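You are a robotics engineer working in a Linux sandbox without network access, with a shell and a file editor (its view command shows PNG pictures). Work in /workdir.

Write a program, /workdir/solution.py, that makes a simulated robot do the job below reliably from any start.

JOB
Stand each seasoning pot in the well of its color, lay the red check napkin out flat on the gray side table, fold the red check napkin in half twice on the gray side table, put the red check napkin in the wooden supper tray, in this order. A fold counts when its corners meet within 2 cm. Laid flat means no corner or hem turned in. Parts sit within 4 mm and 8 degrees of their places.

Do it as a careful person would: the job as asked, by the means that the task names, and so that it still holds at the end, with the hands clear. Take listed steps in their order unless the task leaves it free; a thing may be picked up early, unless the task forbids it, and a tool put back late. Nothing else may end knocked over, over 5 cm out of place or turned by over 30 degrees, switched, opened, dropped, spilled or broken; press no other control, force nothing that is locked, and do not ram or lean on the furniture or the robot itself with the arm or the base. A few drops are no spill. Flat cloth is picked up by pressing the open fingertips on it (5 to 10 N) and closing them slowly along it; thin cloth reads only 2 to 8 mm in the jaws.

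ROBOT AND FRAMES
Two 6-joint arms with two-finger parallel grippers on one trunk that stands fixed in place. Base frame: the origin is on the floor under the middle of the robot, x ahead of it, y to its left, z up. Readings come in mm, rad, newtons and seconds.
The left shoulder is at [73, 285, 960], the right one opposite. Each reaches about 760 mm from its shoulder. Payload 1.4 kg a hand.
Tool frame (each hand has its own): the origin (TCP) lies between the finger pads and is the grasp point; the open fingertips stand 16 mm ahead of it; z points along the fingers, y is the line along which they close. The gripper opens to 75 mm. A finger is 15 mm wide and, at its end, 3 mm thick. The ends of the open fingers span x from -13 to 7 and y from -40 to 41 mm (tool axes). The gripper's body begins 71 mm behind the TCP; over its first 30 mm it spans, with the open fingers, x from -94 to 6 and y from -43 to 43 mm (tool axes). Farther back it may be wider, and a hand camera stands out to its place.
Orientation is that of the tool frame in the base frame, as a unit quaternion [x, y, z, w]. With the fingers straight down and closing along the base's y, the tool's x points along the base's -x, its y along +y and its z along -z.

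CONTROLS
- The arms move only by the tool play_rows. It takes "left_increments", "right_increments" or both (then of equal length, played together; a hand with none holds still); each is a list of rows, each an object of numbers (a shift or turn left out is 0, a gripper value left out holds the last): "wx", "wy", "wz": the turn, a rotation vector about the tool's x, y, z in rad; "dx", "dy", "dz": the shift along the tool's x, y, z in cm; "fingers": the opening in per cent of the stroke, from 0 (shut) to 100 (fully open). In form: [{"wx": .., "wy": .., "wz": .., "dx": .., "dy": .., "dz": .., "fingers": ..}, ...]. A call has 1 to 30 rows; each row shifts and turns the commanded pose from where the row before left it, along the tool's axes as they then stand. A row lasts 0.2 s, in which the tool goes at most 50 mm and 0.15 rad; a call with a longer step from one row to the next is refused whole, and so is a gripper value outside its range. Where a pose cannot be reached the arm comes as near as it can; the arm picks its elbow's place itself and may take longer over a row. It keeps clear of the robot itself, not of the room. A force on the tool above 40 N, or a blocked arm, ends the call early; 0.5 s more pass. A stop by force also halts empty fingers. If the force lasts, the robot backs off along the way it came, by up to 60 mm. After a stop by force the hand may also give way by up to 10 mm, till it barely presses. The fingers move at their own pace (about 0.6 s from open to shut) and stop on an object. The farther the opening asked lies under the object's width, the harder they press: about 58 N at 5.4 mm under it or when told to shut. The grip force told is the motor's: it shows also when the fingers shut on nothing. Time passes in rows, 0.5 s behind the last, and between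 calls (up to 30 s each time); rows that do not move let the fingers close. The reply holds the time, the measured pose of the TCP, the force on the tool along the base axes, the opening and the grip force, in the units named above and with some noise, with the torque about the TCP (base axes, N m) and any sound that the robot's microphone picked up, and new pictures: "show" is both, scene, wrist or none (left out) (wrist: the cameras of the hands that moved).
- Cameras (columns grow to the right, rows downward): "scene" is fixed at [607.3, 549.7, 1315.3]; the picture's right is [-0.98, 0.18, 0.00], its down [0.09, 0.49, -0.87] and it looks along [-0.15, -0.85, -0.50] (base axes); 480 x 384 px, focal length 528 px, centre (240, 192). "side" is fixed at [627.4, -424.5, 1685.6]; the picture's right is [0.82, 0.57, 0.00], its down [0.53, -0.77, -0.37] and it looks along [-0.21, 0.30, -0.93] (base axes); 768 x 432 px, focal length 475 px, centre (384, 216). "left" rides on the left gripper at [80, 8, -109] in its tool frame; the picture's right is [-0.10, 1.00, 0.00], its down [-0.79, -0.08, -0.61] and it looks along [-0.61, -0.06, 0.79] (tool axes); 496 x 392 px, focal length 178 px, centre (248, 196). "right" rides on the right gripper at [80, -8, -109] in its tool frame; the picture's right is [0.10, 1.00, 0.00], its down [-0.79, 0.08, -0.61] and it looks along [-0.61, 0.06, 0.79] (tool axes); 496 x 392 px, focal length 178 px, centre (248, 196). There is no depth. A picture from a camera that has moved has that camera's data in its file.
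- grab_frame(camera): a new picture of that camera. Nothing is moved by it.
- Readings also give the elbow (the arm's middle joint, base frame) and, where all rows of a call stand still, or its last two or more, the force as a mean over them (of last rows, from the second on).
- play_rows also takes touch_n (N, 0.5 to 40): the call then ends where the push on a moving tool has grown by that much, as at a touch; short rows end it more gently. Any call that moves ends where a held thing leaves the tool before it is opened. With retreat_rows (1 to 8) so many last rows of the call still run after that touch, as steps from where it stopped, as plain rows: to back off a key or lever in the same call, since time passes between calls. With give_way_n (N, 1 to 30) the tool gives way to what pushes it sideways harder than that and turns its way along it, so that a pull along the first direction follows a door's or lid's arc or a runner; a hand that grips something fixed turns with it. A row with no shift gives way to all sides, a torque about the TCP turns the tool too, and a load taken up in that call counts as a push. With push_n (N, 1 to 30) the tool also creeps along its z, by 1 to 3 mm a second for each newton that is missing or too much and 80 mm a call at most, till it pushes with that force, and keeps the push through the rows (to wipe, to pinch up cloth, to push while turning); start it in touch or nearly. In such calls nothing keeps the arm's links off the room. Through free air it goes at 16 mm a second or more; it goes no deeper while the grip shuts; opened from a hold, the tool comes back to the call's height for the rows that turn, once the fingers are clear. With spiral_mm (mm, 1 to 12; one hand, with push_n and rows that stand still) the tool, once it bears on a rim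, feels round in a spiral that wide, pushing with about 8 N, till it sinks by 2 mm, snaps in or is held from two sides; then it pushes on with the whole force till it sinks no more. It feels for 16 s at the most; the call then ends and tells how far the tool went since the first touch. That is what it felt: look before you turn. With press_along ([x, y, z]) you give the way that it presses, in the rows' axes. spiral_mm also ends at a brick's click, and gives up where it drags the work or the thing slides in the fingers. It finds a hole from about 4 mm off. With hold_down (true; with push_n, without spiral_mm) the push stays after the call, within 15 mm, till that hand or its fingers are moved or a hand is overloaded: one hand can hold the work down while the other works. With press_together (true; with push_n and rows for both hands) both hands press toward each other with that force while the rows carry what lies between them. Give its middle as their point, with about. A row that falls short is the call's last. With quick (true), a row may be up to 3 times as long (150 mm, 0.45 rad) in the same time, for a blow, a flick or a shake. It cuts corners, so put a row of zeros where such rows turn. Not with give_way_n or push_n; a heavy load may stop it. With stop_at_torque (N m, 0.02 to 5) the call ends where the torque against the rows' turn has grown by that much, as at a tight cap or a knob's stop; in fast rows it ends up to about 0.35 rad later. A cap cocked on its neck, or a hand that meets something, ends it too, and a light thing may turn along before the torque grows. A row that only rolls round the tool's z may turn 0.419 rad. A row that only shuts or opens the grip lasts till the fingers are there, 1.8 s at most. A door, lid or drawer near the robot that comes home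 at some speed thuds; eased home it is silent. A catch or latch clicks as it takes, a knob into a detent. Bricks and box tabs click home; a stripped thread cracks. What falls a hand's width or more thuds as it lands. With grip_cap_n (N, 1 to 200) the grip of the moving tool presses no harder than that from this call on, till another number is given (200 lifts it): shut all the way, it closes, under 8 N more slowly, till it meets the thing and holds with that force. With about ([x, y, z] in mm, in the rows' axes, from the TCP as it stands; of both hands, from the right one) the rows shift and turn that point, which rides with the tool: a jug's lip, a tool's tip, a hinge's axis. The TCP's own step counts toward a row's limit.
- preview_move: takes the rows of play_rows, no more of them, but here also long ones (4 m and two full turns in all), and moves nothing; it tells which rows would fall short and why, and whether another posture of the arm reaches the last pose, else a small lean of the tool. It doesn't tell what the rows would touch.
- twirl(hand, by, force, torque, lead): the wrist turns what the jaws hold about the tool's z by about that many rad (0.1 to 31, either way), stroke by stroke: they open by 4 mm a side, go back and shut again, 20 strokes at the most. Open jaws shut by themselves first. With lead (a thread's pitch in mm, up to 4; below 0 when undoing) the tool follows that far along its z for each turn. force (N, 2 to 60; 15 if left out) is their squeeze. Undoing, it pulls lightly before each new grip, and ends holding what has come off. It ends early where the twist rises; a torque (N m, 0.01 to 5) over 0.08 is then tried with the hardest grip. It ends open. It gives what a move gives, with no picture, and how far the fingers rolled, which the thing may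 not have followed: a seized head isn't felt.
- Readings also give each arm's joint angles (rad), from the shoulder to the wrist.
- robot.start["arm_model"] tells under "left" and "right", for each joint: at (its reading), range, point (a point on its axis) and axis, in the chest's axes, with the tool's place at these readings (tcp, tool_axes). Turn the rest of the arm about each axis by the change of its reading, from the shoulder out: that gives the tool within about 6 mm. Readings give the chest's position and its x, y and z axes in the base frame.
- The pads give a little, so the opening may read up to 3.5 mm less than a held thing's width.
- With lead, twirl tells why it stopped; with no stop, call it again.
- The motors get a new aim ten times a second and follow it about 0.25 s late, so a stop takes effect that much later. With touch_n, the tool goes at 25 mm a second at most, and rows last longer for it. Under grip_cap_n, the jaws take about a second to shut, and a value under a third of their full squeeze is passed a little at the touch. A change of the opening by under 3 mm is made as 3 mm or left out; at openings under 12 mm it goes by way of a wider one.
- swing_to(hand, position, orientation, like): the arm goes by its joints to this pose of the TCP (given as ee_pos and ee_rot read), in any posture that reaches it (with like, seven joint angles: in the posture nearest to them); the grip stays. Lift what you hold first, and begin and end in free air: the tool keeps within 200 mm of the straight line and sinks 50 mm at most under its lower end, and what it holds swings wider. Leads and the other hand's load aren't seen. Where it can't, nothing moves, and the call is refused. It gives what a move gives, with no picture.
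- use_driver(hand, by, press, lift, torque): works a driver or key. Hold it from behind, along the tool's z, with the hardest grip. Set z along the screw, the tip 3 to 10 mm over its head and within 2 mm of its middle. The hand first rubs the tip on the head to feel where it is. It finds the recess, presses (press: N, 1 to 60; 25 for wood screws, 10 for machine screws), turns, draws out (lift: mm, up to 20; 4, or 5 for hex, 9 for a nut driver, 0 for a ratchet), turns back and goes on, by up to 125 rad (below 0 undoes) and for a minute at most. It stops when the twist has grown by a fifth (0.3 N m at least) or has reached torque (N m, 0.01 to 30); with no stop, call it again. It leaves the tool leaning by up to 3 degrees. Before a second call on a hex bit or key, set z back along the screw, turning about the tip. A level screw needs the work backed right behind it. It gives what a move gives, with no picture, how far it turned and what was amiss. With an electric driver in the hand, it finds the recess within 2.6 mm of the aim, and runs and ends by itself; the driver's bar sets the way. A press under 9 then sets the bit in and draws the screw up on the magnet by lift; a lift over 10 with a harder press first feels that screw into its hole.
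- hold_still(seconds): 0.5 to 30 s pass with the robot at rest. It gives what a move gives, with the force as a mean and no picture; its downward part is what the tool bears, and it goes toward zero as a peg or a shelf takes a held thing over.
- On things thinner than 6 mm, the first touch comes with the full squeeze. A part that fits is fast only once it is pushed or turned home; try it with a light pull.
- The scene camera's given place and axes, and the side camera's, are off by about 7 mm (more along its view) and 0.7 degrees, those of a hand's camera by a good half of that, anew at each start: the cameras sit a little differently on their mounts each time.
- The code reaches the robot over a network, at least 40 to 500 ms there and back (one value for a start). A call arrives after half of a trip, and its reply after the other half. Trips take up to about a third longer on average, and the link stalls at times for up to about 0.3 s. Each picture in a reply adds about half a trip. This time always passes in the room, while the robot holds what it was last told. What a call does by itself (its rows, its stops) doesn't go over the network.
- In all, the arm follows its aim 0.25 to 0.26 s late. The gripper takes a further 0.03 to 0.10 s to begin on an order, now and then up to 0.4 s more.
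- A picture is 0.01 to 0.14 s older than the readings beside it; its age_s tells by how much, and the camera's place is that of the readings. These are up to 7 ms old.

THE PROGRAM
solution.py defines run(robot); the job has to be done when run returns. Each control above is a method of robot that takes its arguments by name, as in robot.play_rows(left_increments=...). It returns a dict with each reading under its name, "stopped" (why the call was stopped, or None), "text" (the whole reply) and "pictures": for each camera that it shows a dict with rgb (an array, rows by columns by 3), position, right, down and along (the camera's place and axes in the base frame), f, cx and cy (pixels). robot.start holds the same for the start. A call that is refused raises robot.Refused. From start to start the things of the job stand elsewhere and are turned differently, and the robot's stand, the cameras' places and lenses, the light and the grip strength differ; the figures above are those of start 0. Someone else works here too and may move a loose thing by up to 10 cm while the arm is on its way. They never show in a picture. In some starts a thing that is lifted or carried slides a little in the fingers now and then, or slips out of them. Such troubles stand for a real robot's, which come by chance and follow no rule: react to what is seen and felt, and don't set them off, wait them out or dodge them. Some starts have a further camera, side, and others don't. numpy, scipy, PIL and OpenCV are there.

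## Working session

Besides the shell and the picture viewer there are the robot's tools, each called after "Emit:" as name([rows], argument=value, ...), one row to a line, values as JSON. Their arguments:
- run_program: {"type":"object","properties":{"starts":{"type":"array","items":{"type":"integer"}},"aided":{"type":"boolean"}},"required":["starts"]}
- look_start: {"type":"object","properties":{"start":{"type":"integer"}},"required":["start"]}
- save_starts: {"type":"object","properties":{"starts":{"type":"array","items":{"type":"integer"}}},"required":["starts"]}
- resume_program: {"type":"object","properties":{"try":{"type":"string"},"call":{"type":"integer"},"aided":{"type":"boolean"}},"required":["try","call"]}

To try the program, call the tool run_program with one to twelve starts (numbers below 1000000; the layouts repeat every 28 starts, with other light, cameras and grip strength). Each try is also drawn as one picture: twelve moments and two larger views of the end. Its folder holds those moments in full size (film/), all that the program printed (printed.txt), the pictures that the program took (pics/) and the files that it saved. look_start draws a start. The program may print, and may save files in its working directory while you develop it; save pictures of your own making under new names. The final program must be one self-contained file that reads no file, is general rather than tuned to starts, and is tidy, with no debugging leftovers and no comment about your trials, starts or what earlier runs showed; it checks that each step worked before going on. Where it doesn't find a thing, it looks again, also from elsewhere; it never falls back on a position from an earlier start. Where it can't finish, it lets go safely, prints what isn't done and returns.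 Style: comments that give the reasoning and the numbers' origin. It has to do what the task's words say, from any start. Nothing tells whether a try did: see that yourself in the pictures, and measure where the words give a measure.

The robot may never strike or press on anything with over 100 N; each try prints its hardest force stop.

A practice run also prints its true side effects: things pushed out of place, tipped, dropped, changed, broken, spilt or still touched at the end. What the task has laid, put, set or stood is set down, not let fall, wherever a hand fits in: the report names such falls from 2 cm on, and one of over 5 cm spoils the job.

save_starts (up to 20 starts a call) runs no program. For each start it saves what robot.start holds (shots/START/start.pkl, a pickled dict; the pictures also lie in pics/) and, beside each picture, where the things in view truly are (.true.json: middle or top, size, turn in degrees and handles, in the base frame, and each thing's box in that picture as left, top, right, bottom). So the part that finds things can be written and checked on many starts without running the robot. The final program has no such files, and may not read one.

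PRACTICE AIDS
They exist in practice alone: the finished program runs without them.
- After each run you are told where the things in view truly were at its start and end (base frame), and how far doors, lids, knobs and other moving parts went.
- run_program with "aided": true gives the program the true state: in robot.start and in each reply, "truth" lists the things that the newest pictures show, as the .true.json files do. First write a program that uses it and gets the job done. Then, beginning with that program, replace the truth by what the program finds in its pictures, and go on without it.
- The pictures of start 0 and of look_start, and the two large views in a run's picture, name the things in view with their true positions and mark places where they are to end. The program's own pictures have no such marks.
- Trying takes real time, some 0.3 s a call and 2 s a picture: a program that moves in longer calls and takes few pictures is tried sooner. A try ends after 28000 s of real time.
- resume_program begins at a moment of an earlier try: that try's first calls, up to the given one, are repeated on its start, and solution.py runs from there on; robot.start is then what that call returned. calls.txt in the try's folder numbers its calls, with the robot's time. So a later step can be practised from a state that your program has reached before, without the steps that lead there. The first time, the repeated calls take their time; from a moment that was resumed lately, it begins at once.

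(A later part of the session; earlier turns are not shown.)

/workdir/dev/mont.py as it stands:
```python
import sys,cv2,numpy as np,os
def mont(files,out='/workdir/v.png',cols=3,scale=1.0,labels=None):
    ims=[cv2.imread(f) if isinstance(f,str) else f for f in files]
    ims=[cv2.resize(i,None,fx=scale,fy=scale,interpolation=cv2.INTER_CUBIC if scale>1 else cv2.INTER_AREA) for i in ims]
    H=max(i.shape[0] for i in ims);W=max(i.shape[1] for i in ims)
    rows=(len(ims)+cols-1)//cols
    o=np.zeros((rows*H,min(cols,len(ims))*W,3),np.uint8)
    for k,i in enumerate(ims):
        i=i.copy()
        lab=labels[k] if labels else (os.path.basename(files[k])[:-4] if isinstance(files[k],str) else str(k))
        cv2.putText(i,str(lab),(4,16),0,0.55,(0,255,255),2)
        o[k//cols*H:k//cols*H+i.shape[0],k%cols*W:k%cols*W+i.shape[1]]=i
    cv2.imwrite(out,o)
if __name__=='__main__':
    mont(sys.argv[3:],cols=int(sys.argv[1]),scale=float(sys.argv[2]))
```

```bash
cd /workdir; cat src/40_rig.py src/55_pots.py
```

```text
# -------------------------------------------------------------------- motion
def increments(poses):
    """The rows that lead from each of these poses to the next."""
    steps = [np.r_[R0.T @ (p1 - p0) / 10, rotvec(R0.T @ R1)] for (p0, R0), (p1, R1) in zip(poses, poses[1:])]
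    return [dict(zip(("dx", "dy", "dz", "wx", "wy", "wz"), step.tolist())) for step in steps]


class Rig:
    """Both arms, commanded by true poses: (position, rotation) pairs in the base frame."""

    def __init__(self, robot):
        self.robot, self.reading = robot, robot.start
        self.command = {hand: read_pose(self.reading, hand) for hand in SIDE}
        self.touched = {}   # hand: its height when a stop or a push last shifted its command
        self.fixed = [name for name in robot.start["pictures"] if name not in SIDE]
        self.cal = Calibration(np.zeros(3), self.fixed + list(SIDE))
        self.room = None   # the tray's frame at the start, which tells where the walls are
        self.pots = {}   # colour: middle of the cap, for the pots that stand somewhere
        self.dice = np.random.default_rng(0)
        self.handled = None   # the colour of the pot that the fingers are meant to touch

    def joints(self, hand):
        return np.delete(self.reading[hand + "_joint angles"], 2)

    def tool(self, hand):
        """Where the hand is."""
        return self.cal.true_tool(hand, self.joints(hand), read_pose(self.reading, hand))

    def goal(self, hand):
        """Where the hand was last told to be."""
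        q = inverse(hand, *self.command[hand])
        return self.cal.true_tool(hand, self.joints(hand) if q is None else q, self.command[hand])

    def opening(self, hand):
        return self.reading[hand + "_gripper_width"]

    def clearance(self, hand, pose, opening=75.0, ignore=None, trunk=True):
        """The least gap between the hand and the trunk or the room, pots included and the table's top left out."""
        points = hand_points(hand, pose, opening)
        x, y, z = np.moveaxis(points, -1, 0)
        u, v, _ = np.moveaxis(within(self.room, points), -1, 0)
        gaps = [WALLS[0] - u, v - WALLS[1]] + trunk * [np.maximum(x - TRUNK_X, z - TRUNK_Z)]
        gaps += [np.max([front - u, right - v, z - top], 0) for front, right, top in NEIGHBOURS]
        gaps += [np.maximum(np.hypot(x - cap[0], y - cap[1]) - POT_RADIUS, z - cap[2] - CAP_RISE)
                 for colour, cap in self.pots.items() if colour != ignore]
        return np.min(gaps, (0, -1))

    def slack(self, hand, pose):
        """How far (rad) the arm stays from its joints' limits in this pose; below 0 out of reach."""
        q = self.cal.read_joints(hand, pose)
        return -1.0 if q is None else min((q - JOINT_MIN).min(), (JOINT_MAX - q).min())

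    def play(self, rows, **options):
        """Play rows for one or both hands; returns why they stopped early, or None."""
        self.reading = self.robot.play_rows(**{hand + "_increments": r for hand, r in rows.items()}, **options)
        lost = self.reading["stopped"] or "push_n" in options or "out of reach" in self.reading["text"]
        for hand in rows:
            p, R = self.command[hand]
            for row in rows[hand]:
                p = p + R @ [10 * row.get(k, 0) for k in ("dx", "dy", "dz")]
                R = R @ rot([row.get(k, 0) for k in ("wx", "wy", "wz")])
            self.command[hand] = p, R
            # A stop or a push shifts the command by an unknown amount. The reading stands in
            # for it, and does so well once the hand has come free of what it touched.
            height = self.tool(hand)[0][2]
            if lost or height > self.touched.get(hand, np.inf) + 8:
                self.command[hand] = read_pose(self.reading, hand)
                self.touched[hand] = height if lost else np.inf
        return self.reading["stopped"]

    def told(self, hand, pose):
        """What to ask for so that the hand truly gets this pose."""
        q = self.cal.read_joints(hand, pose)
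        if q is None:
            raise Trouble(f"the {hand} hand does not reach {pose[0].round()}")
        return forward(hand, q)[:2]

    def allows(self, paths):
        """Whether the robot itself finds that its arms get through these poses and past each other."""
        try:
            text = self.robot.preview_move(**{
                hand + "_increments": increments([self.command[hand]] + [self.told(hand, pose) for pose in poses])
                for hand, poses in paths.items()})["text"]
        except (Trouble, self.robot.Refused) as e:
            LOG('   PREVIEW refused', e)
            return False
        if 'every row' not in text: LOG('   PREVIEW', text[:200])
        return "other arm" not in text and all(float(mm) < 20 for mm in re.findall(r"short by ([\d.]+)", text))

    def move(self, paths, step=40.0, opening=None, **options):
        """Go along straight lines through lists of poses, one list for each hand that moves,
        by `step` mm a row at the most. Returns why the move stopped early, or None."""
        paths = {hand: [self.goal(hand)] + poses for hand, poses in paths.items()}
        counts = np.max([[1 + int(max(np.linalg.norm(p1 - p0) / step, np.linalg.norm(rotvec(R0.T @ R1)) / min(0.13, step / 120)))
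                          for (p0, R0), (p1, R1) in zip(poses, poses[1:])] for poses in paths.values()], 0)
        rows = {}
        for hand, poses in paths.items():
            fine = [between(a, b, (i + 1) / count) for a, b, count in zip(poses, poses[1:], counts) for i in range(count)]
            # The robot keeps clear of itself, but it does not know the room.
            stack = tuple(np.array(part) for part in zip(poses[0], *fine))
            gaps = self.clearance(hand, stack, self.opening(hand) if opening is None else opening, self.handled, trunk=False)
            if gaps.min() < min(0, gaps[0]) - 3:
                raise Trouble(f"the {hand} hand has no way to {poses[-1][0].round()}")
            rows[hand] = increments([self.command[hand]] + [self.told(hand, pose) for pose in fine])
            if opening is not None:
                rows[hand][0]["fingers"] = opening / 0.75
        for first in range(0, counts.sum(), 30):
            if self.play({hand: r[first:first + 30] for hand, r in rows.items()}, **options):
                return self.reading["stopped"]
        return None

    def go(self, paths, **options):
        """A move through free air, where nothing should stop it."""
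        stopped = self.move(paths, **options)
        if stopped:
            raise Trouble(stopped)

    def grip(self, openings, **options):
        self.play({hand: [{"fingers": mm / 0.75}] for hand, mm in openings.items()}, **options)

    def look(self, name):
        """A new picture, placed by the calibration, with the hands masked out."""
        view = View(name, self.robot.grab_frame(camera=name)["pictures"][name], self.reading)
        self.cal.pose_view(view)
        if name in SIDE:
            view.hide_hand(view.tool, view.opening)
        return view

    def travel(self, hand, pose, opening=None, step=40.0):
        """Go from one pose above all things to another, by the roomiest of a few ways."""
        start = self.goal(hand)
        floor = min(start[0][2], pose[0][2])
        hub = np.array([330.0, 240 * SIDE[hand], max(floor, 930)])
        out, back = [(p - 110 * outward(hand, p) + 20 * UP, R) for p, R in (start, pose)]
        ways = [[pose], [(pose[0], start[1]), pose], [(start[0], pose[1]), pose], [back, pose], [out, pose],
                [out, back, pose], [(hub, start[1]), (hub, pose[1]), pose]]
        q0, q1 = inverse(hand, *start), inverse(hand, *pose)
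        if q0 is not None and q1 is not None:
            arc = [forward(hand, q)[:2] for q in np.linspace(q0, q1, int(abs(q1 - q0).max() / 0.25) + 2)[1:-1]]
            ways.append([(at(p, max(p[2], floor)), R) for p, R in arc] + [pose])
        other = arm_balls(OTHER[hand], self.goal(OTHER[hand]))

        def gap(pose):
            return min(self.clearance(hand, pose, self.opening(hand)), gap_between(arm_balls(hand, pose), other) + 10)

        enough = min(20, gap(start) - 2, gap(pose) - 2)

        def room(way):
            poses = [between(a, b, t) for a, b in zip([start] + way, way) for t in np.linspace(0, 1, 4 + 16 // len(way))[1:]]
            if min(self.slack(hand, pose) for pose in poses) < 0:
                return -np.inf
            return min([enough] + [gap(pose) for pose in poses])

        rooms = [room(way) for way in ways]
        while max(rooms) < min(enough, 4) and len(ways) < 80:
            p, R = between(start, pose, self.dice.uniform(0, 0.6))
            p = p + self.dice.normal(0, 70, 3)
            ways.append([(at(p, max(p[2], floor)), R @ rot(self.dice.normal(0, 0.25, 3))), pose])
            rooms.append(room(ways[-1]))
        for k in np.argsort(-np.array(rooms), kind="stable"):
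            # A way with ample room needs no second opinion.
            if rooms[k] >= 20 or self.allows({hand: ways[k]}):
                return self.go({hand: ways[k]}, opening=opening, step=step)
        raise Trouble(f"the {hand} hand has no way to {pose[0].round()}")

    def settle(self, hand, pose, tolerance=0.8):
        """The soft joints come to rest a little off their command; move it until they don't."""
        for _ in range(3):
            miss = pose[0] - self.tool(hand)[0]
            if np.linalg.norm(miss) > tolerance:
                self.go({hand: [(self.goal(hand)[0] + miss, pose[1])]}, step=10)

    def rise(self, hands, mm, **options):
        self.go({hand: [(self.goal(hand)[0] + mm * UP, self.goal(hand)[1])] for hand in hands}, **options)

    def press(self, hand, rows, newtons, **options):
        """Press straight down, however the hand leans."""
        return self.play({hand: rows}, push_n=newtons, press_along=(-self.tool(hand)[1][2]).tolist(), **options)

    def park(self, hand):
        """High up in front of its own shoulder, out of the other hand's way."""
        self.travel(hand, (np.array([215.0, 320 * SIDE[hand], 1000]), aim(0, 5)))

    def park_both(self):
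        """The hand that is nearer to the trunk may be in the other one's way."""
        first, second = sorted(SIDE, key=lambda hand: self.tool(hand)[0][0])
        try:
            self.park(first)
        except Trouble:
            first, second = second, first
            self.park(first)
        self.park(second)

    def look_from(self, hand, pose):
        self.travel(hand, pose)
        return self.look(hand)

    def vantage(self, hand, target, height, heading, lean, tilt=0.0):
        """A pose with the TCP at `height` from which the camera sees `target` just above the
        fingertips. It leans further if the arm is too short, and stands further ahead if the trunk
        is in the way. None if there is no such pose."""
        for more, ahead in [(5 * k, 0) for k in range(9)] + [(0, 20 * k) for k in range(1, 8)]:
            R = aim(heading, lean + more) @ rot_x(np.radians(tilt))
            sight = R @ [-0.33, 0, 0.94]
            camera = R @ [80, 0, -109]
            p = target + sight * (height + camera[2] - target[2]) / sight[2] - camera + [ahead, 0, 0]
            if self.slack(hand, (p, R)) > 0.1 and self.clearance(hand, (p, R)) > 25:
                return p, R
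        return None

    def calibrate(self):
        """Find the tray, then look at it with each hand from several sides. Returns the pictures."""
        views = [View(name, picture, self.reading) for name, picture in self.robot.start["pictures"].items()]
        tray = find_tray(views)
        if tray is None:
            raise Trouble("the tray is not to be seen")
        self.cal.state[:3] = tray
        for view in views:
            if view.name in self.fixed:
                self.cal.see_tray(view, rough=True)
        self.room = self.cal.tray.copy()
        self.park("left")
        tours = {"right": [(-110, 0, 960, 0, 10, 0), (-90, 30, 900, -40, 5, 10), (-100, 60, 940, -30, 15, -10),
                           (-140, 20, 880, 15, 0, -8), (-80, 90, 960, 10, 15, 12)],
                 "left": [(-70, 60, 960, -70, 30, 0), (-90, 60, 900, -45, 35, 12), (-60, 80, 920, -90, 30, -15),
                          (-60, 70, 990, -60, 40, 0), (-70, 90, 880, -65, 25, 5)]}
        seen = []
        for hand, tour in tours.items():
            poses = [self.vantage(hand, place(self.cal.tray, [x, y, 750]), *angles) for x, y, *angles in tour]
            views = [self.look_from(hand, pose) for pose in poses if pose]
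            self.cal.see_fingertips(views)
            fits = 0
            for view in views + views[:2]:
                view.free[:] = 1
                self.cal.pose_view(view)
                view.hide_hand(view.tool, view.opening)
                fits += self.cal.see_tray(view, rough=fits < 2)
            if fits < 2:
                raise Trouble(f"the {hand} hand's camera does not find the tray")
            self.park(hand)
            seen += views
        self.room = self.cal.tray.copy()
        return seen


# -------------------------------------------------------------- seating pots
POT_HAND = "right"   # the tray and all places where pots stand are within its reach
GRIP_DEPTH = 6.0     # of the TCP under the cap's dome: the fingertips stay above the tray's rim
CARRY_Z = 817.0      # of a carried pot's foot: over the other pots (802) and the heaped napkin


def well_top(rig, colour):
    """Where the cap of a seated pot is."""
    return place(rig.cal.tray, at(WELLS[COLOURS.index(colour)], TRAY_FLOOR_Z + CAP_HEIGHT))


def survey_pots(rig, colours, height):
    """Look over the whole free table for these pots."""
    spots = ((-200, -50, -15), (-190, 90, 0), (-180, 230, 15), (-150, 370, 35), (-30, 340, 30), (-40, 210, 15))
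    poses = [rig.vantage(POT_HAND, place(rig.room, [x, y, TABLE_Z + CAP_HEIGHT]), height, heading, 5)
             for x, y, heading in spots]
    rig.grip({POT_HAND: 75})
    views = [rig.look_from(POT_HAND, pose) for pose in poses[::-1] if pose]
    for colour in colours:
        rig.pots.pop(colour, None)
    rig.pots.update(find_pots(views, rig.cal.tray, colours))


def plan_pot(rig, colour):
    """How to hold a pot: a merit and the hand's orientations at the pot and at its well. Both have
    the same lean, so that the pot stays upright. Upright fingers are the most exact, but beside
    the wall only a hand that leans towards it has room. None if there is no room at all."""
    plans = []
    for lean in range(0, 49, 8):
        ends = []
        for top, opening, enough in ((rig.pots[colour], 52, 18), (well_top(rig, colour), 44, 9)):
            options = [(-99, 0)]
            for heading in range(-120, 121, 15):
                poses = [(top + (z - GRIP_DEPTH) * UP, aim(heading, lean)) for z in (0, 25, 77)]
                if min(rig.slack(POT_HAND, pose) for pose in poses[::2]) > 0.1:
                    gap = min(rig.clearance(POT_HAND, pose, opening, colour) for pose in poses)
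                    options.append((min(gap, enough) - abs(heading) / 90, heading))
            ends.append(max(options))
        if min(ends)[0] > 2:
            plans.append((ends[0][0] + ends[1][0] - lean / 16, aim(ends[0][1], lean), aim(ends[1][1], lean)))
    return max(plans, key=lambda plan: plan[0], default=None)


def holds_pot(rig):
    return 28 < rig.opening(POT_HAND) < 38   # a pot reads 33


def pick_pot(rig, colour, R):
    """Take the pot by its cap and lift it. Returns where its foot is in the tool frame, or None."""
    top = rig.pots[colour]
    rig.travel(POT_HAND, (top + (77 - GRIP_DEPTH) * UP, R), opening=52)
    # Look from close by: that is more exact, and the pot may have been moved meanwhile.
    fits = []
    for height in (71, 45):
        rig.go({POT_HAND: [(top + height * UP, R)]})
        fits.append(fit_cap(rig.look(POT_HAND), colour, top))
        top = top if fits[-1] is None else fits[-1]
    if all(fit is None for fit in fits):
        rig.rise([POT_HAND], 40)
        return None
    rig.pots[colour] = top
    rig.go({POT_HAND: [(top + 30 * UP, R)]})
    rig.settle(POT_HAND, (top + 30 * UP, R), 1.5)
    if not rig.move({POT_HAND: [(rig.goal(POT_HAND)[0] - (30 + GRIP_DEPTH) * UP, R)]}, step=12):
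        rig.grip({POT_HAND: 0}, grip_cap_n=35)
    if not holds_pot(rig):
        rig.grip({POT_HAND: 52})
        rig.rise([POT_HAND], 77, step=20)
        return None
    p, R = rig.tool(POT_HAND)
    foot = R.T @ (at(top, TABLE_Z) - p) * [1, 0, 1]   # the closing fingers have centred it
    del rig.pots[colour]
    rig.move({POT_HAND: [(rig.goal(POT_HAND)[0] + (CARRY_Z - TABLE_Z) * UP, R)]}, step=15)
    return foot


def look_at_tray(rig, hand):
    """Fit the tray in a new picture of this hand. It is light and may have slid, and leaving
    it some freedom also takes up what the hand strays in just this posture."""
    view = rig.look(hand)
    if holds_pot(rig):
        view.hide(view.tool[0] + np.array([[x, y, z] for x in (-22, 22) for y in (-22, 22) for z in (-50, 15)]))
    rig.cal.loosen_tray(3)
    if not rig.cal.see_tray(view):
        LOG('   tray not fitted', getattr(view, 'stats', None))
        rig.cal.loosen_tray(20)
        rig.cal.see_tray(view, rough=True)
    return view


def let_pot_go(rig):
    """Open just enough to clear the neighbours, and rise."""
    rig.grip({POT_HAND: 44})
    rig.rise([POT_HAND], 75, step=15)


def put_pot(rig, colour, R, foot, origin):
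    """Carry the held pot to its well and seat it. If it won't go in, stand it where it was."""
    def pose(z):
        return at(well_top(rig, colour), z) - R @ foot, R

    def foot_z():
        p, R = rig.tool(POT_HAND)
        return (p + R @ foot)[2]

    def sink(mm):
        rig.move({POT_HAND: [(rig.goal(POT_HAND)[0] - mm * UP, R)]}, step=5)
        LOG('   foot', round(foot_z(), 1), rig.reading['right_ft_force'])

    try:
        rig.travel(POT_HAND, pose(CARRY_Z), step=25)
    except Trouble:
        if not holds_pot(rig):
            return False
        raise
    for feel_round in (False, True):
        look_at_tray(rig, POT_HAND)
        if not holds_pot(rig) or rig.move({POT_HAND: [pose(RING_Z + 7)]}, step=12):
            break
        rig.settle(POT_HAND, pose(RING_Z + 7))
        DEBUG_HOVER(rig, colour, pose(RING_Z + 7), foot)
        # The arm gives by about 1 mm for each newton, so a pot that meets the ring bears lightly.
        sink(15)
        if foot_z() < RING_Z - 2.5:
            sink(foot_z() - TRAY_FLOOR_Z)
        elif feel_round:
            rig.press(POT_HAND, [{}] * 6, 6, spiral_mm=7)
        if holds_pot(rig) and foot_z() < RING_Z - 7:   # the well is 17 deep
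            let_pot_go(rig)
            return True
        rig.rise([POT_HAND], CARRY_Z - foot_z(), step=15)
    if holds_pot(rig):
        rig.travel(POT_HAND, (origin[0] + (CARRY_Z - TABLE_Z) * UP, origin[1]), step=25)
        rig.move({POT_HAND: [(origin[0] + 20 * UP, origin[1])]}, step=12)
        rig.press(POT_HAND, [{}] * 12, 4)
        let_pot_go(rig)
    return False


def unseated_pots(rig):
    """The colours whose cap does not show over its well, seen from two sides if need be."""
    missing = list(COLOURS)
    for heading in (0, -25):
        pose = rig.vantage(POT_HAND, place(rig.cal.tray, [WELLS[0, 0], 0, 800]), 910, heading, 0)
        if missing and pose:
            rig.travel(POT_HAND, pose, opening=75)
            view = look_at_tray(rig, POT_HAND)
            fits = {colour: fit_cap(view, colour, well_top(rig, colour)) for colour in missing}
            LOG('check', {c: None if f is None else (f - well_top(rig, c))[:2].round(1).tolist() for c, f in fits.items()})
            missing = [colour for colour, fit in fits.items()
                       if fit is None or np.linalg.norm(fit - well_top(rig, colour)) > 5]
    return missing


def seat_pots(rig):
    todo, lost = list(COLOURS), True
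    for attempt in range(12):
        if not todo:
            todo = unseated_pots(rig)
            if not todo:
                return
            lost = True
        if lost:
            survey_pots(rig, todo, 930 - 20 * (attempt % 3))
            LOG('survey', {c: p[:2].round().tolist() for c, p in rig.pots.items() if c in todo})
        plans = [(plan_pot(rig, colour), colour) for colour in todo if colour in rig.pots]
        # The pot with most room goes first, which makes room for the others.
        plans = sorted((plan for plan in plans if plan[0]), key=lambda plan: -plan[0][0])
        lost = True
        if plans:
            (_, R_pot, R_well), colour = plans[0]
            rig.handled = colour
            LOG('plan', colour, [ANGLES(R) for R in (R_pot, R_well)])
            foot = pick_pot(rig, colour, R_pot)
            origin = (rig.goal(POT_HAND)[0] - (CARRY_Z - TABLE_Z) * UP, R_pot)
            if foot is not None and put_pot(rig, colour, R_well, foot, origin):
                todo.remove(colour)
                rig.pots[colour], lost = well_top(rig, colour), False
            LOG('done', colour, foot is not None, not lost, rig.reading['t'])
    raise Trouble("not seated: the " + ", ".join(todo) + " pot")
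```

```bash
cd /workdir; ls runs | tail -42 | tr '\n' ' '; echo; for r in runs/10[0-9]_* runs/11[0-2]_*; do echo "== $r"; grep -hE "^SPEC|  (pressed|ridge|shut|again|half|closed) w|NAP (f2|fold|end|done|res|after)" $r/log.txt | cut -c1-175 | head -7; tail -2 $r/printed.txt | cut -c1-200; done
```

```text
076_start108 076_start109 076_start110 076_start111 077_start106 078_start108 079_start106 080_start106 081_start106 082_start106 083_start108 084_start108 085_start108 086_start108 087_start108 088_start108 089_start108 090_start108 091_start108 092_start108 093_start107 094_start107 095_start108 096_start107 097_start108 098_start108 099_start108 100_start108 101_start108 102_start108 103_start108 104_start108 105_start108 106_start108 107_start108 108_start108 109_start108 110_start108 111_start108 112_start108 113_start108 114_start108 
== runs/100_start108
SPEC 2
NAP done view 14 [[-171, 260, 741], [-170, 279, 741], [-158, 284, 741], [-156, 264, 746]] 0.24 770.0 sides [16, 19, 13, 21] t 686.5 real 210 call 0
{'half': 4.0, 'opening': 44, 'N': 8, 'stretch': 0, 'tilt': 30, 'first': 45, 'second': 73} [6, 7] [13, 16, 19, 21, 21, 27]
== runs/101_start108
SPEC 0
NAP done view 14 [[-217, 358, 746], [-244, 366, 741], [-180, 239, 741], [-205, 349, 745]] 0.32 766.0 sides [15, 29, 142, 113] t 694.5 real 180 call 0
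{'inset': 18, 'bite': 28, 'N': 8, 'short': 14, 'z': 7, 'tilt': -15, 'release': 30} [6, 7] [15, 29, 43, 113, 125, 142]
== runs/102_start108
SPEC 0
NAP done view 13 [[-199, 295, 741], [-197, 327, 741], [-181, 292, 741], [-189, 283, 743]] 0.24 793.0 sides [16, 32, 38, 12] t 680.9 real 197 call 0
{'half': 4.0, 'opening': 73, 'N': 8, 'stretch': 0, 'tilt': 35} [6, 7] [12, 16, 18, 32, 38, 45]
== runs/103_start108
SPEC 1
NAP done view 13 [[-194, 275, 743], [-190, 262, 743], [-190, 255, 741], [-198, 277, 747]] 0.26 765.0 sides [6, 14, 7, 24] t 690.6 real 167 call 0
{'half': 3.5, 'opening': 73, 'N': 8, 'stretch': 6, 'tilt': 35} [6, 7] [6, 7, 14, 17, 20, 24]
== runs/104_start108
SPEC 2
NAP done view 13 [[-201, 268, 742], [-192, 258, 742], [-181, 242, 741], [-200, 267, 747]] 0.27 766.0 sides [5, 13, 19, 32] t 683.1 real 169 call 0
{'half': 3.7, 'opening': 73, 'N': 6, 'stretch': 6, 'tilt': 35, 'stride': 6} [6, 7] [5, 13, 13, 19, 32, 33]
== runs/105_start108
SPEC 0
NAP done view 17 [[-196, 274, 741], [-208, 315, 742], [-198, 298, 741], [-195, 277, 744]] 0.25 784.0 sides [4, 43, 20, 21] t 708.0 real 204 call 0
{'half': 3.5, 'opening': 73, 'N': 9, 'stretch': 6, 'tilt': 35} [6, 7] [4, 20, 21, 24, 40, 43]
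== runs/106_start108
SPEC 1
NAP done view 15 [[-213, 279, 741], [-191, 262, 741], [-187, 246, 741], [-207, 272, 746]] 0.27 763.0 sides [10, 28, 16, 33] t 680.9 real 154 call 0
{'half': 3.7, 'opening': 73, 'N': 9, 'stretch': 12, 'tilt': 35} [6, 7] [10, 16, 20, 28, 33, 42]
== runs/107_start108
SPEC 0
{'half': 3.6, 'N': 8, 'stretch': 6, 'bias': (0, 14), 'rest': 6, 'pin': 3} [6, 7] [4, 14, 45, 46, 52, 54] [5, 12, 38, 42, 42, 46] [7, 12, 38, 41, 42, 46]
== runs/108_start108
SPEC 1
{'half': 3.6, 'N': 8, 'stretch': 6, 'bias': (4, 18), 'rest': 3, 'pin': 2} [6, 7] [4, 9, 30, 30, 36, 37] [3, 9, 30, 30, 37, 37] [3, 8, 30, 30, 36, 37]
== runs/109_start108
SPEC 0
[6, 7] [3, 6, 44, 45, 50, 50] [3, 6, 31, 34, 37, 39] [3, 5, 33, 34, 36, 37]
== runs/110_start108
   pressed w 72.0 71.8 tips [-72.5 385.4 736.3] [-68.1 292.4 745.3] moved [[2, -1], [5, 4], [7, 12], [5, 1]] err out [5. 1.] in [11.  4.]
   pressed w 71.9 71.6 tips [-64.3 383.6 734.9] [-56.1 296.8 743.8] moved [[8, -4], [4, -1], [5, 0], [10, -4]] err out [8. 1.] in [16.  3.]
[6, 7] [3, 4]
== runs/111_start108
SPEC 0
   pressed w 72.0 71.8 tips [-74.4 387.9 737.5] [-68.  291.1 746.1] moved [[2, -1], [5, 6], [7, 12], [7, 0]] err out [4. 5.] in [11.  8.]
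   ridge w 24.0 24.1 tips [-71.  383.9 735.9] [-65.3 294.1 745.1] moved [[31, 0], [-13, 3], [-13, 9], [36, 1]] err out [0. 5.] in [6. 8.]
   shut w 2.4 8.6 tips [-72.  388.3 747.1] [-67.8 288.3 746.7] moved [[33, -6], [-21, -3], [-21, 2], [39, -5]] err out [-1.  0.] in [6. 2.]
{'half': 3.7, 'N': 8, 'stretch': 0, 'narrow': 24, 'stride': 8, 'up': 5, 'back': 0.5} [6, 7] [5, 10, 85, 86, 90, 91]
== runs/112_start108
SPEC 1
   pressed w 72.0 71.8 tips [-75.  389.3 737.3] [-69.2 291.2 745.6] moved [[3, -1], [4, 6], [6, 12], [8, -1]] err out [1. 2.] in [9. 5.]
   ridge w 19.1 16.3 tips [-70.5 385.5 735.3] [-65.4 294.5 744.8] moved [[28, 6], [-16, 2], [-17, 7], [39, 4]] err out [0. 8.] in [11. 13.]
   shut w 2.3 2.9 tips [-68.9 386.3 748.9] [-69.2 287.8 746.2] moved [[20, 15], [-28, -12], [-40, -16], [34, 10]] err out [18. 24.] in [21. 21.]
{'half': 3.7, 'N': 8, 'stretch': 0, 'narrow': 18, 'stride': 8, 'up': 4, 'back': 0.5} [6, 7] [10, 15, 17, 23, 24, 38]
```

```bash
cd /workdir; ls -t dev/e*.py | head -14 | tr '\n' ' '; echo; cat dev/e51.py; cat dev/e46.py | head -60
```

```text
dev/e51.py dev/e50.py dev/ed.py dev/e48.py dev/e47.py dev/e46.py dev/e45.py dev/e41.py dev/e44.py dev/e43.py dev/e42.py dev/e40.py dev/e39.py dev/e38.py 
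CAL_RUN = None
LIMIT = 1
SYM = [0]
def DEBUG_SYM(rig, tag):
    c = TRUE(rig, 'right') + [3, 0, 0]; L, R = tip(rig, 'left'), tip(rig, 'right'); d = unit(at(L - R, 0)); n = np.cross(d, UP)
    s = (c - R) @ n; near, far = np.argsort(s)[:2], np.argsort(s)[2:]
    near = near[np.argsort(c[near] @ d)]; far = [j for i in near for j in far if (i - j) % 2]
    far = far if len(far) == 2 else np.argsort(s)[2:]
    err = [(c[i] - 2 * s[i] * n - c[j])[:2].round().tolist() for i, j in zip(near, far)]; SYM[0] = np.linalg.norm(err, axis=1).max()
    LOG('  ', tag, 'w', rig.opening('left'), rig.opening('right'), 'tips', within(rig.room, L), within(rig.room, R), 'err', err)

def run(robot):
    rig = dev_start(robot); rig.park_both()
    for bias in eval(open('/workdir/cache/specs').read()):
        c = TRUE(rig, 'scene' ) + [3, 0, 0]; near, far = (c[0] + c[3]) / 2, (c[1] + c[2]) / 2; d = unit(at(far - near, 0)); n = np.cross(UP, d)
        R = at((near + far) / 2 + bias * d + 22 * n, CLOTH_Z); tips = {'left': R + 108 * n, 'right': R}
        way = plan_way(rig, [Station(tips, rot_z(np.radians(bearing(n))), 20, {hand: 50 * UP for hand in SIDE})], RIDGE_OPENING)[1]
        turns = {h: R for h, (p, R) in way[0].items()}; LOG('BIAS', bias, round(bearing(d), 1), np.linalg.norm(c - np.roll(c, 1, 0), axis=1))
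        for h, R in turns.items():
            rig.travel(h, tip_pose(tips[h] + 70 * UP, R), opening=73); touch(rig, h, tips[h], R, 73, 8)
        DEBUG_SYM(rig, 'pressed'); rig.look('left'); rig.look('right')
        work_fingers(rig, SIDE, NARROW, 8, 8); DEBUG_SYM(rig, 'ridge')
        crests = {h: tip_pose(at(tip(rig, h), CLOTH_Z + 5) + 2 * SIDE[h] * n, R) for h, R in turns.items()}
        rig.move(paths([crests]), step=10)
        for h in SIDE: rig.settle(h, crests[h], 1)
        work_fingers(rig, SIDE, 0, 5); DEBUG_SYM(rig, 'shut')
        rig.look('left'); rig.look('right')
        press_cloth(rig, SIDE, [{}] * 6, 6); work_fingers(rig, SIDE, 75, 8, 6); rig.rise(SIDE, 60, step=20)
CAL_RUN = '076'
X = np.array([1., 0, 0]); Y = np.array([0, 1., 0])
def press_both(rig, rows, newtons):
    way = np.mean([press_way(h, tip(rig, h), rig.tool(h)[1]) @ rig.tool(h)[1] for h in rows], 0)
    rig.play(rows, push_n=newtons, press_along=unit(way).tolist())
def second(rig, sight, sp):
    patch = sight.patches[0]
    middle, left, _ = grid_frame(patch, 90); _, out, _ = grid_frame(patch, 180)
    tips = {hand: at(patch.around(middle + SIDE[hand] * sp['half'] * left + sp['bias'][hand == 'right'] / CHECK * out)[0], CLOTH_Z + 1) for hand in SIDE}
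    line = bearing(tips["left"] - tips["right"]); mid = (tips['left'] + tips['right']) / 2; x, y = within(rig.room, mid)[:2]
    width = np.linalg.norm(tips['left'] - tips['right']) + sp['stretch']
    LOG('FOLD2', patch.lines(), [within(rig.room, p)[:2] for p in tips.values()], line)
    def st(x, z, tilt):
        return Station({h: W(rig, x, y + SIDE[h] * width / 2, CLOTH_Z + z) for h in SIDE}, rot_y(np.radians(tilt)) @ rot_z(np.pi / 2), 6)
    ups = [st(x, 70, 0), st(x, 170, 0), st((x - 280) / 2, 170, 0)]
    lay = [st(x, z, 35 * s) for x, z, s in ((-280, 170, 0), (-280, 70, 0.5), (-240, 45, 1), (-160, 22, 1), (-55, 10, 1))]
    first = Station(tips, rot_z(np.radians(line)), 20, {h: 50 * UP for h in SIDE})
    cost, way = plan_way(rig, [first] + ups + lay, 73, margin=6)
    LOG('cost', cost, [[ANGLES(p[h][1]) for p in way[::2]] for h in SIDE])
    for h, (p, R) in way[0].items():
        rig.travel(h, (p + 70 * UP, R), opening=73)
        shift, misfit = sight.shift_in(rig.look(h), tips[h]); LOG('   close', h, shift[:2], round(misfit, 2))
        touch(rig, h, tips[h] + shift * (misfit < .2), R, 73, sp['N'])
    for _ in range(5):
        press_both(rig, {h: closing(rig, 'left', 0, 12) for h in SIDE}, sp['N'])
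        if not rig.reading['stopped']: break
    rig.move({h: [tip_pose(at(tip(rig, h), CLOTH_Z + 20), way[0][h][1])] for h in SIDE}, step=10)
    LOG('   pinched', [(tip(rig, h) - tips[h], rig.opening(h)) for h in SIDE])
    follow(rig, way[1:5], step=15)
    follow(rig, way[5:], step=12)
    let_go(rig, SIDE, 16)

def close_corners(rig, T, B, u, v, sp):
    """T: innermost corner of the half that is exposed at the hem; B: of the one exposed at the end. u towards the crease, v inward"""
    b = sp['b']; d = (B + sp['rest'] * u) - (T + sp['rest'] * v) + 0 * u
    d = (B - T) + sp['rest'] * (u - v)
    best = None
    for aT in range(10, 60):
        for aB in range(10, 60):
            pT, pB = T + aT * u + b * v, B + b * u + aB * v; f = pB - pT
            cost = abs(np.cross(unit(d), f)[2]) * 10 + 0.1 * (aT + aB) + 100 * (np.linalg.norm(f) > 74) + 100 * (f @ d < 0)
            if best is None or cost < best[0]: best = cost, pT, pB
    _, pT, pB = best; f = pB - pT; opening = np.linalg.norm(f) - 3; mid = at((pT + pB) / 2, CLOTH_Z)
    way = cheapest(plan_way(rig, [Station({'right': mid}, rot_z(np.radians(bearing(f) + 90)), 100, {'right': 50 * UP})], 75) for _ in (0,))
    R = way[0]['right'][1]; LOG('   close', d, opening, ANGLES(R))
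    rig.travel('right', tip_pose(mid + 60 * UP, R), opening=opening)
    touch(rig, 'right', mid, R, opening, sp['pin']); rig.look('right')
    for _ in range(3):
        press_cloth(rig, 'right', closing(rig, 'right', max(opening - np.linalg.norm(d), 6), 4), sp['pin'])
        if not rig.reading['stopped']: break
    rig.look('right'); rig.rise(['right'], 70)
def peek(rig, tag, x=-130, y=320):
    rig.travel('right', rig.vantage('right', W(rig, x + 45, y, 740), 880, 5, 0), opening=75); rig.look('right'); return CORN(rig, tag)
def tray(rig, sight, sp):
    patch = sight.patches[0]
    middle, ahead, _ = grid_frame(patch, 0)
    steps = patch.around(middle, 3)[1]; out = unit(at(ahead @ steps, 0)); point = at(sight.points.mean(0), CLOTH_Z + 1)
    edge = point + out * (sight.read(sight.cloth, point + np.arange(120)[:, None] * out) > 0.5).sum()
    opening = sp['bite'] + 10; start = edge - (sp['bite'] - opening / 2) * out
    x0, y0 = within(rig.room, start)[:2]; h0 = bearing(out); LOG('TRAY', x0, y0, h0)
```

```bash
cd /workdir; ls runs/114_start108/views | tr '\n' ' '; cat dev/mv.py; sed -n 1,60p dev/lib.py
```

```text
001_left.pkl 002_right.pkl 003_left.pkl 004_right.pkl 005_left.pkl 006_right.pkl 007_left.pkl 008_right.pkl 009_left.pkl 010_right.pkl 011_left.pkl 012_right.pkl 013_left.pkl 014_right.pkl 015_left.pkl 016_right.pkl 017_left.pkl 018_right.pkl 019_left.pkl 020_right.pkl 021_left.pkl 022_right.pkl 023_left.pkl 024_right.pkl 025_left.pkl 026_right.pkl 027_left.pkl 028_right.pkl # mv.py run:view[,view] ... : montage of saved views (cropped), 4 per row
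import cv2,numpy as np,pickle,glob,sys,os
ims=[];S=float(os.environ.get('S',1));N=int(os.environ.get('N',4))
for a in sys.argv[1:]:
    r,vs=a.split(':'); r=glob.glob(f'/workdir/runs/{r}*')[0]; fs=sorted(glob.glob(r+'/views/*'))
    for v in vs.split(','):
        f=fs[int(v)-1 if int(v)>0 else int(v)]; d=pickle.load(open(f,'rb')); im=d['picture']['rgb'][...,::-1]
        im=im[20:320,78:418] if d['name'] in('left','right') else im[70:370,100:440]
        im=cv2.resize(np.ascontiguousarray(im),None,fx=S,fy=S,interpolation=cv2.INTER_CUBIC); cv2.putText(im,os.path.basename(r)[:3]+' '+os.path.basename(f)[:-4],(3,12),0,.45,(0,255,255)); ims.append(im)
while len(ims)%N and len(ims)>N: ims.append(0*ims[0])
cv2.imwrite('/workdir/v.png',np.vstack([np.hstack(ims[i:i+N]) for i in range(0,len(ims),N)]))
import glob,pickle,sys,json
sys.path.insert(0,'/workdir/dev')
for _f in sorted(glob.glob('/workdir/src/[0-8]*.py')): exec(compile(open(_f).read(),_f,'exec'))
np.set_printoptions(precision=2,suppress=True,linewidth=170)
from mont import mont
def truth_of(i):
    th={}
    for f in glob.glob(f'/workdir/shots/{i}/pics/*.true.json'):
        for t in json.load(open(f))['things']: th[t['name']+('_top' if 'top' in t else '')]=t
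    return th
def load_view(f):
    d=pickle.load(open(f,'rb'));v=View(d['name'],d['picture'],d['reading']);v.camera=d['camera'];v.d=d;v.file=f
    if v.name in SIDE: v.tool=d['tool'];v.hide_hand(v.tool,v.opening)
    v.truth={t['name']:t for t in d['truth'] or [] if 'centre' in t}
    return v
def bgr(im): return np.clip(im[...,::-1],0,255).astype(np.uint8)
def ortho(v,x0,x1,y0,y1,res=1.,z=742):
    X,Y=np.meshgrid(np.arange(x1,x0,-res),np.arange(y1,y0,-res),indexing='ij')
    im=bgr(sample(v.image,v.project(np.stack([X,Y,0*X+z],-1)))*1.3).copy()
    for x in range(int(x0)//50*50+50,int(x1),50):
        for y in range(int(y0)//50*50+50,int(y1),50): cv2.circle(im,(int((y1-y)/res),int((x1-x)/res)),1,(255,255,0),-1)
        cv2.putText(im,str(x),(0,int((x1-x)/res)),0,.35,(255,255,0))
    for y in range(int(y0)//50*50+50,int(y1),50): cv2.putText(im,str(y),(int((y1-y)/res)-10,im.shape[0]-3),0,.35,(255,255,0))
    n=v.truth.get('red check napkin')
    if n:
        for i,c in enumerate(n['own_corners']):
            c=v.on_plane(v.project(np.array(c,float)),z);cv2.putText(im,str(i),(int((y1-c[1])/res)+3,int((x1-c[0])/res)),0,.4,(0,255,0));cv2.circle(im,(int((y1-c[1])/res),int((x1-c[0])/res)),2,(0,255,0),-1)
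    return im
class FakeRobot:
    def __init__(s, fixed):
        s.start={'pictures':{n:None for n in fixed},'t':1}
        for h in SIDE:
            p,R=np.array([215.,320*SIDE[h],1000]),aim(0,5)
            s.start.update({h+'_ee_pos':p,h+'_ee_rot':Rotation.from_matrix(R).as_quat(),h+'_joint angles':np.insert(inverse(h,p,R),2,0),h+'_gripper_width':75.})
def fake_rig(start,tray=None):
    state,cov,fixed=pickle.load(open(f'/workdir/cache/{start}.pkl','rb'))
    rig=Rig(FakeRobot(fixed));rig.cal.state,rig.cal.cov=state,cov
    if tray is not None: rig.cal.state[:3]=tray
    rig.room=rig.cal.tray.copy();rig.pots={c:well_top(rig,c) for c in COLOURS};return rig
def LOG(*a): pass
class KinRobot(FakeRobot):
    """kinematic stand-in, to catch slips of the pen; pictures: a flat image warped from a Sight"""
    Refused=RuntimeError
    def __init__(s,fixed,S=None):
        super().__init__(fixed);s.r=dict(s.start,stopped=None,text='',t=0);s.S=S;s.n=0
        for h in SIDE: s.r[h+'_ft_force']=[0,0,0];s.r[h+'_moment']=[0,0,0]
    def play_rows(s,**k):
        s.r=dict(s.r);s.n+=1
        for h in SIDE:
            rows=k.get(h+'_increments')
            if not rows: continue
            assert 1<=len(rows)<=30
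            p,R=read_pose(s.r,h)
            for row in rows:
                d=np.array([10*row.get(a,0) for a in ('dx','dy','dz')]);w=[row.get(a,0) for a in ('wx','wy','wz')]
                assert np.linalg.norm(d)<=50 and np.linalg.norm(w)<=.15,row
                json.dumps(row)
                p=p+R@d;R=R@rot(w)
                if 'fingers' in row: assert 0<=row['fingers']<=100;s.r[h+'_gripper_width']=max(row['fingers']*.75,1.5)
            q=inverse(h,p,R)
```

```bash
cd /workdir; S=2.2 N=2 python3 dev/mv.py 114:3,4,11,12
```

```text
(no output)
```

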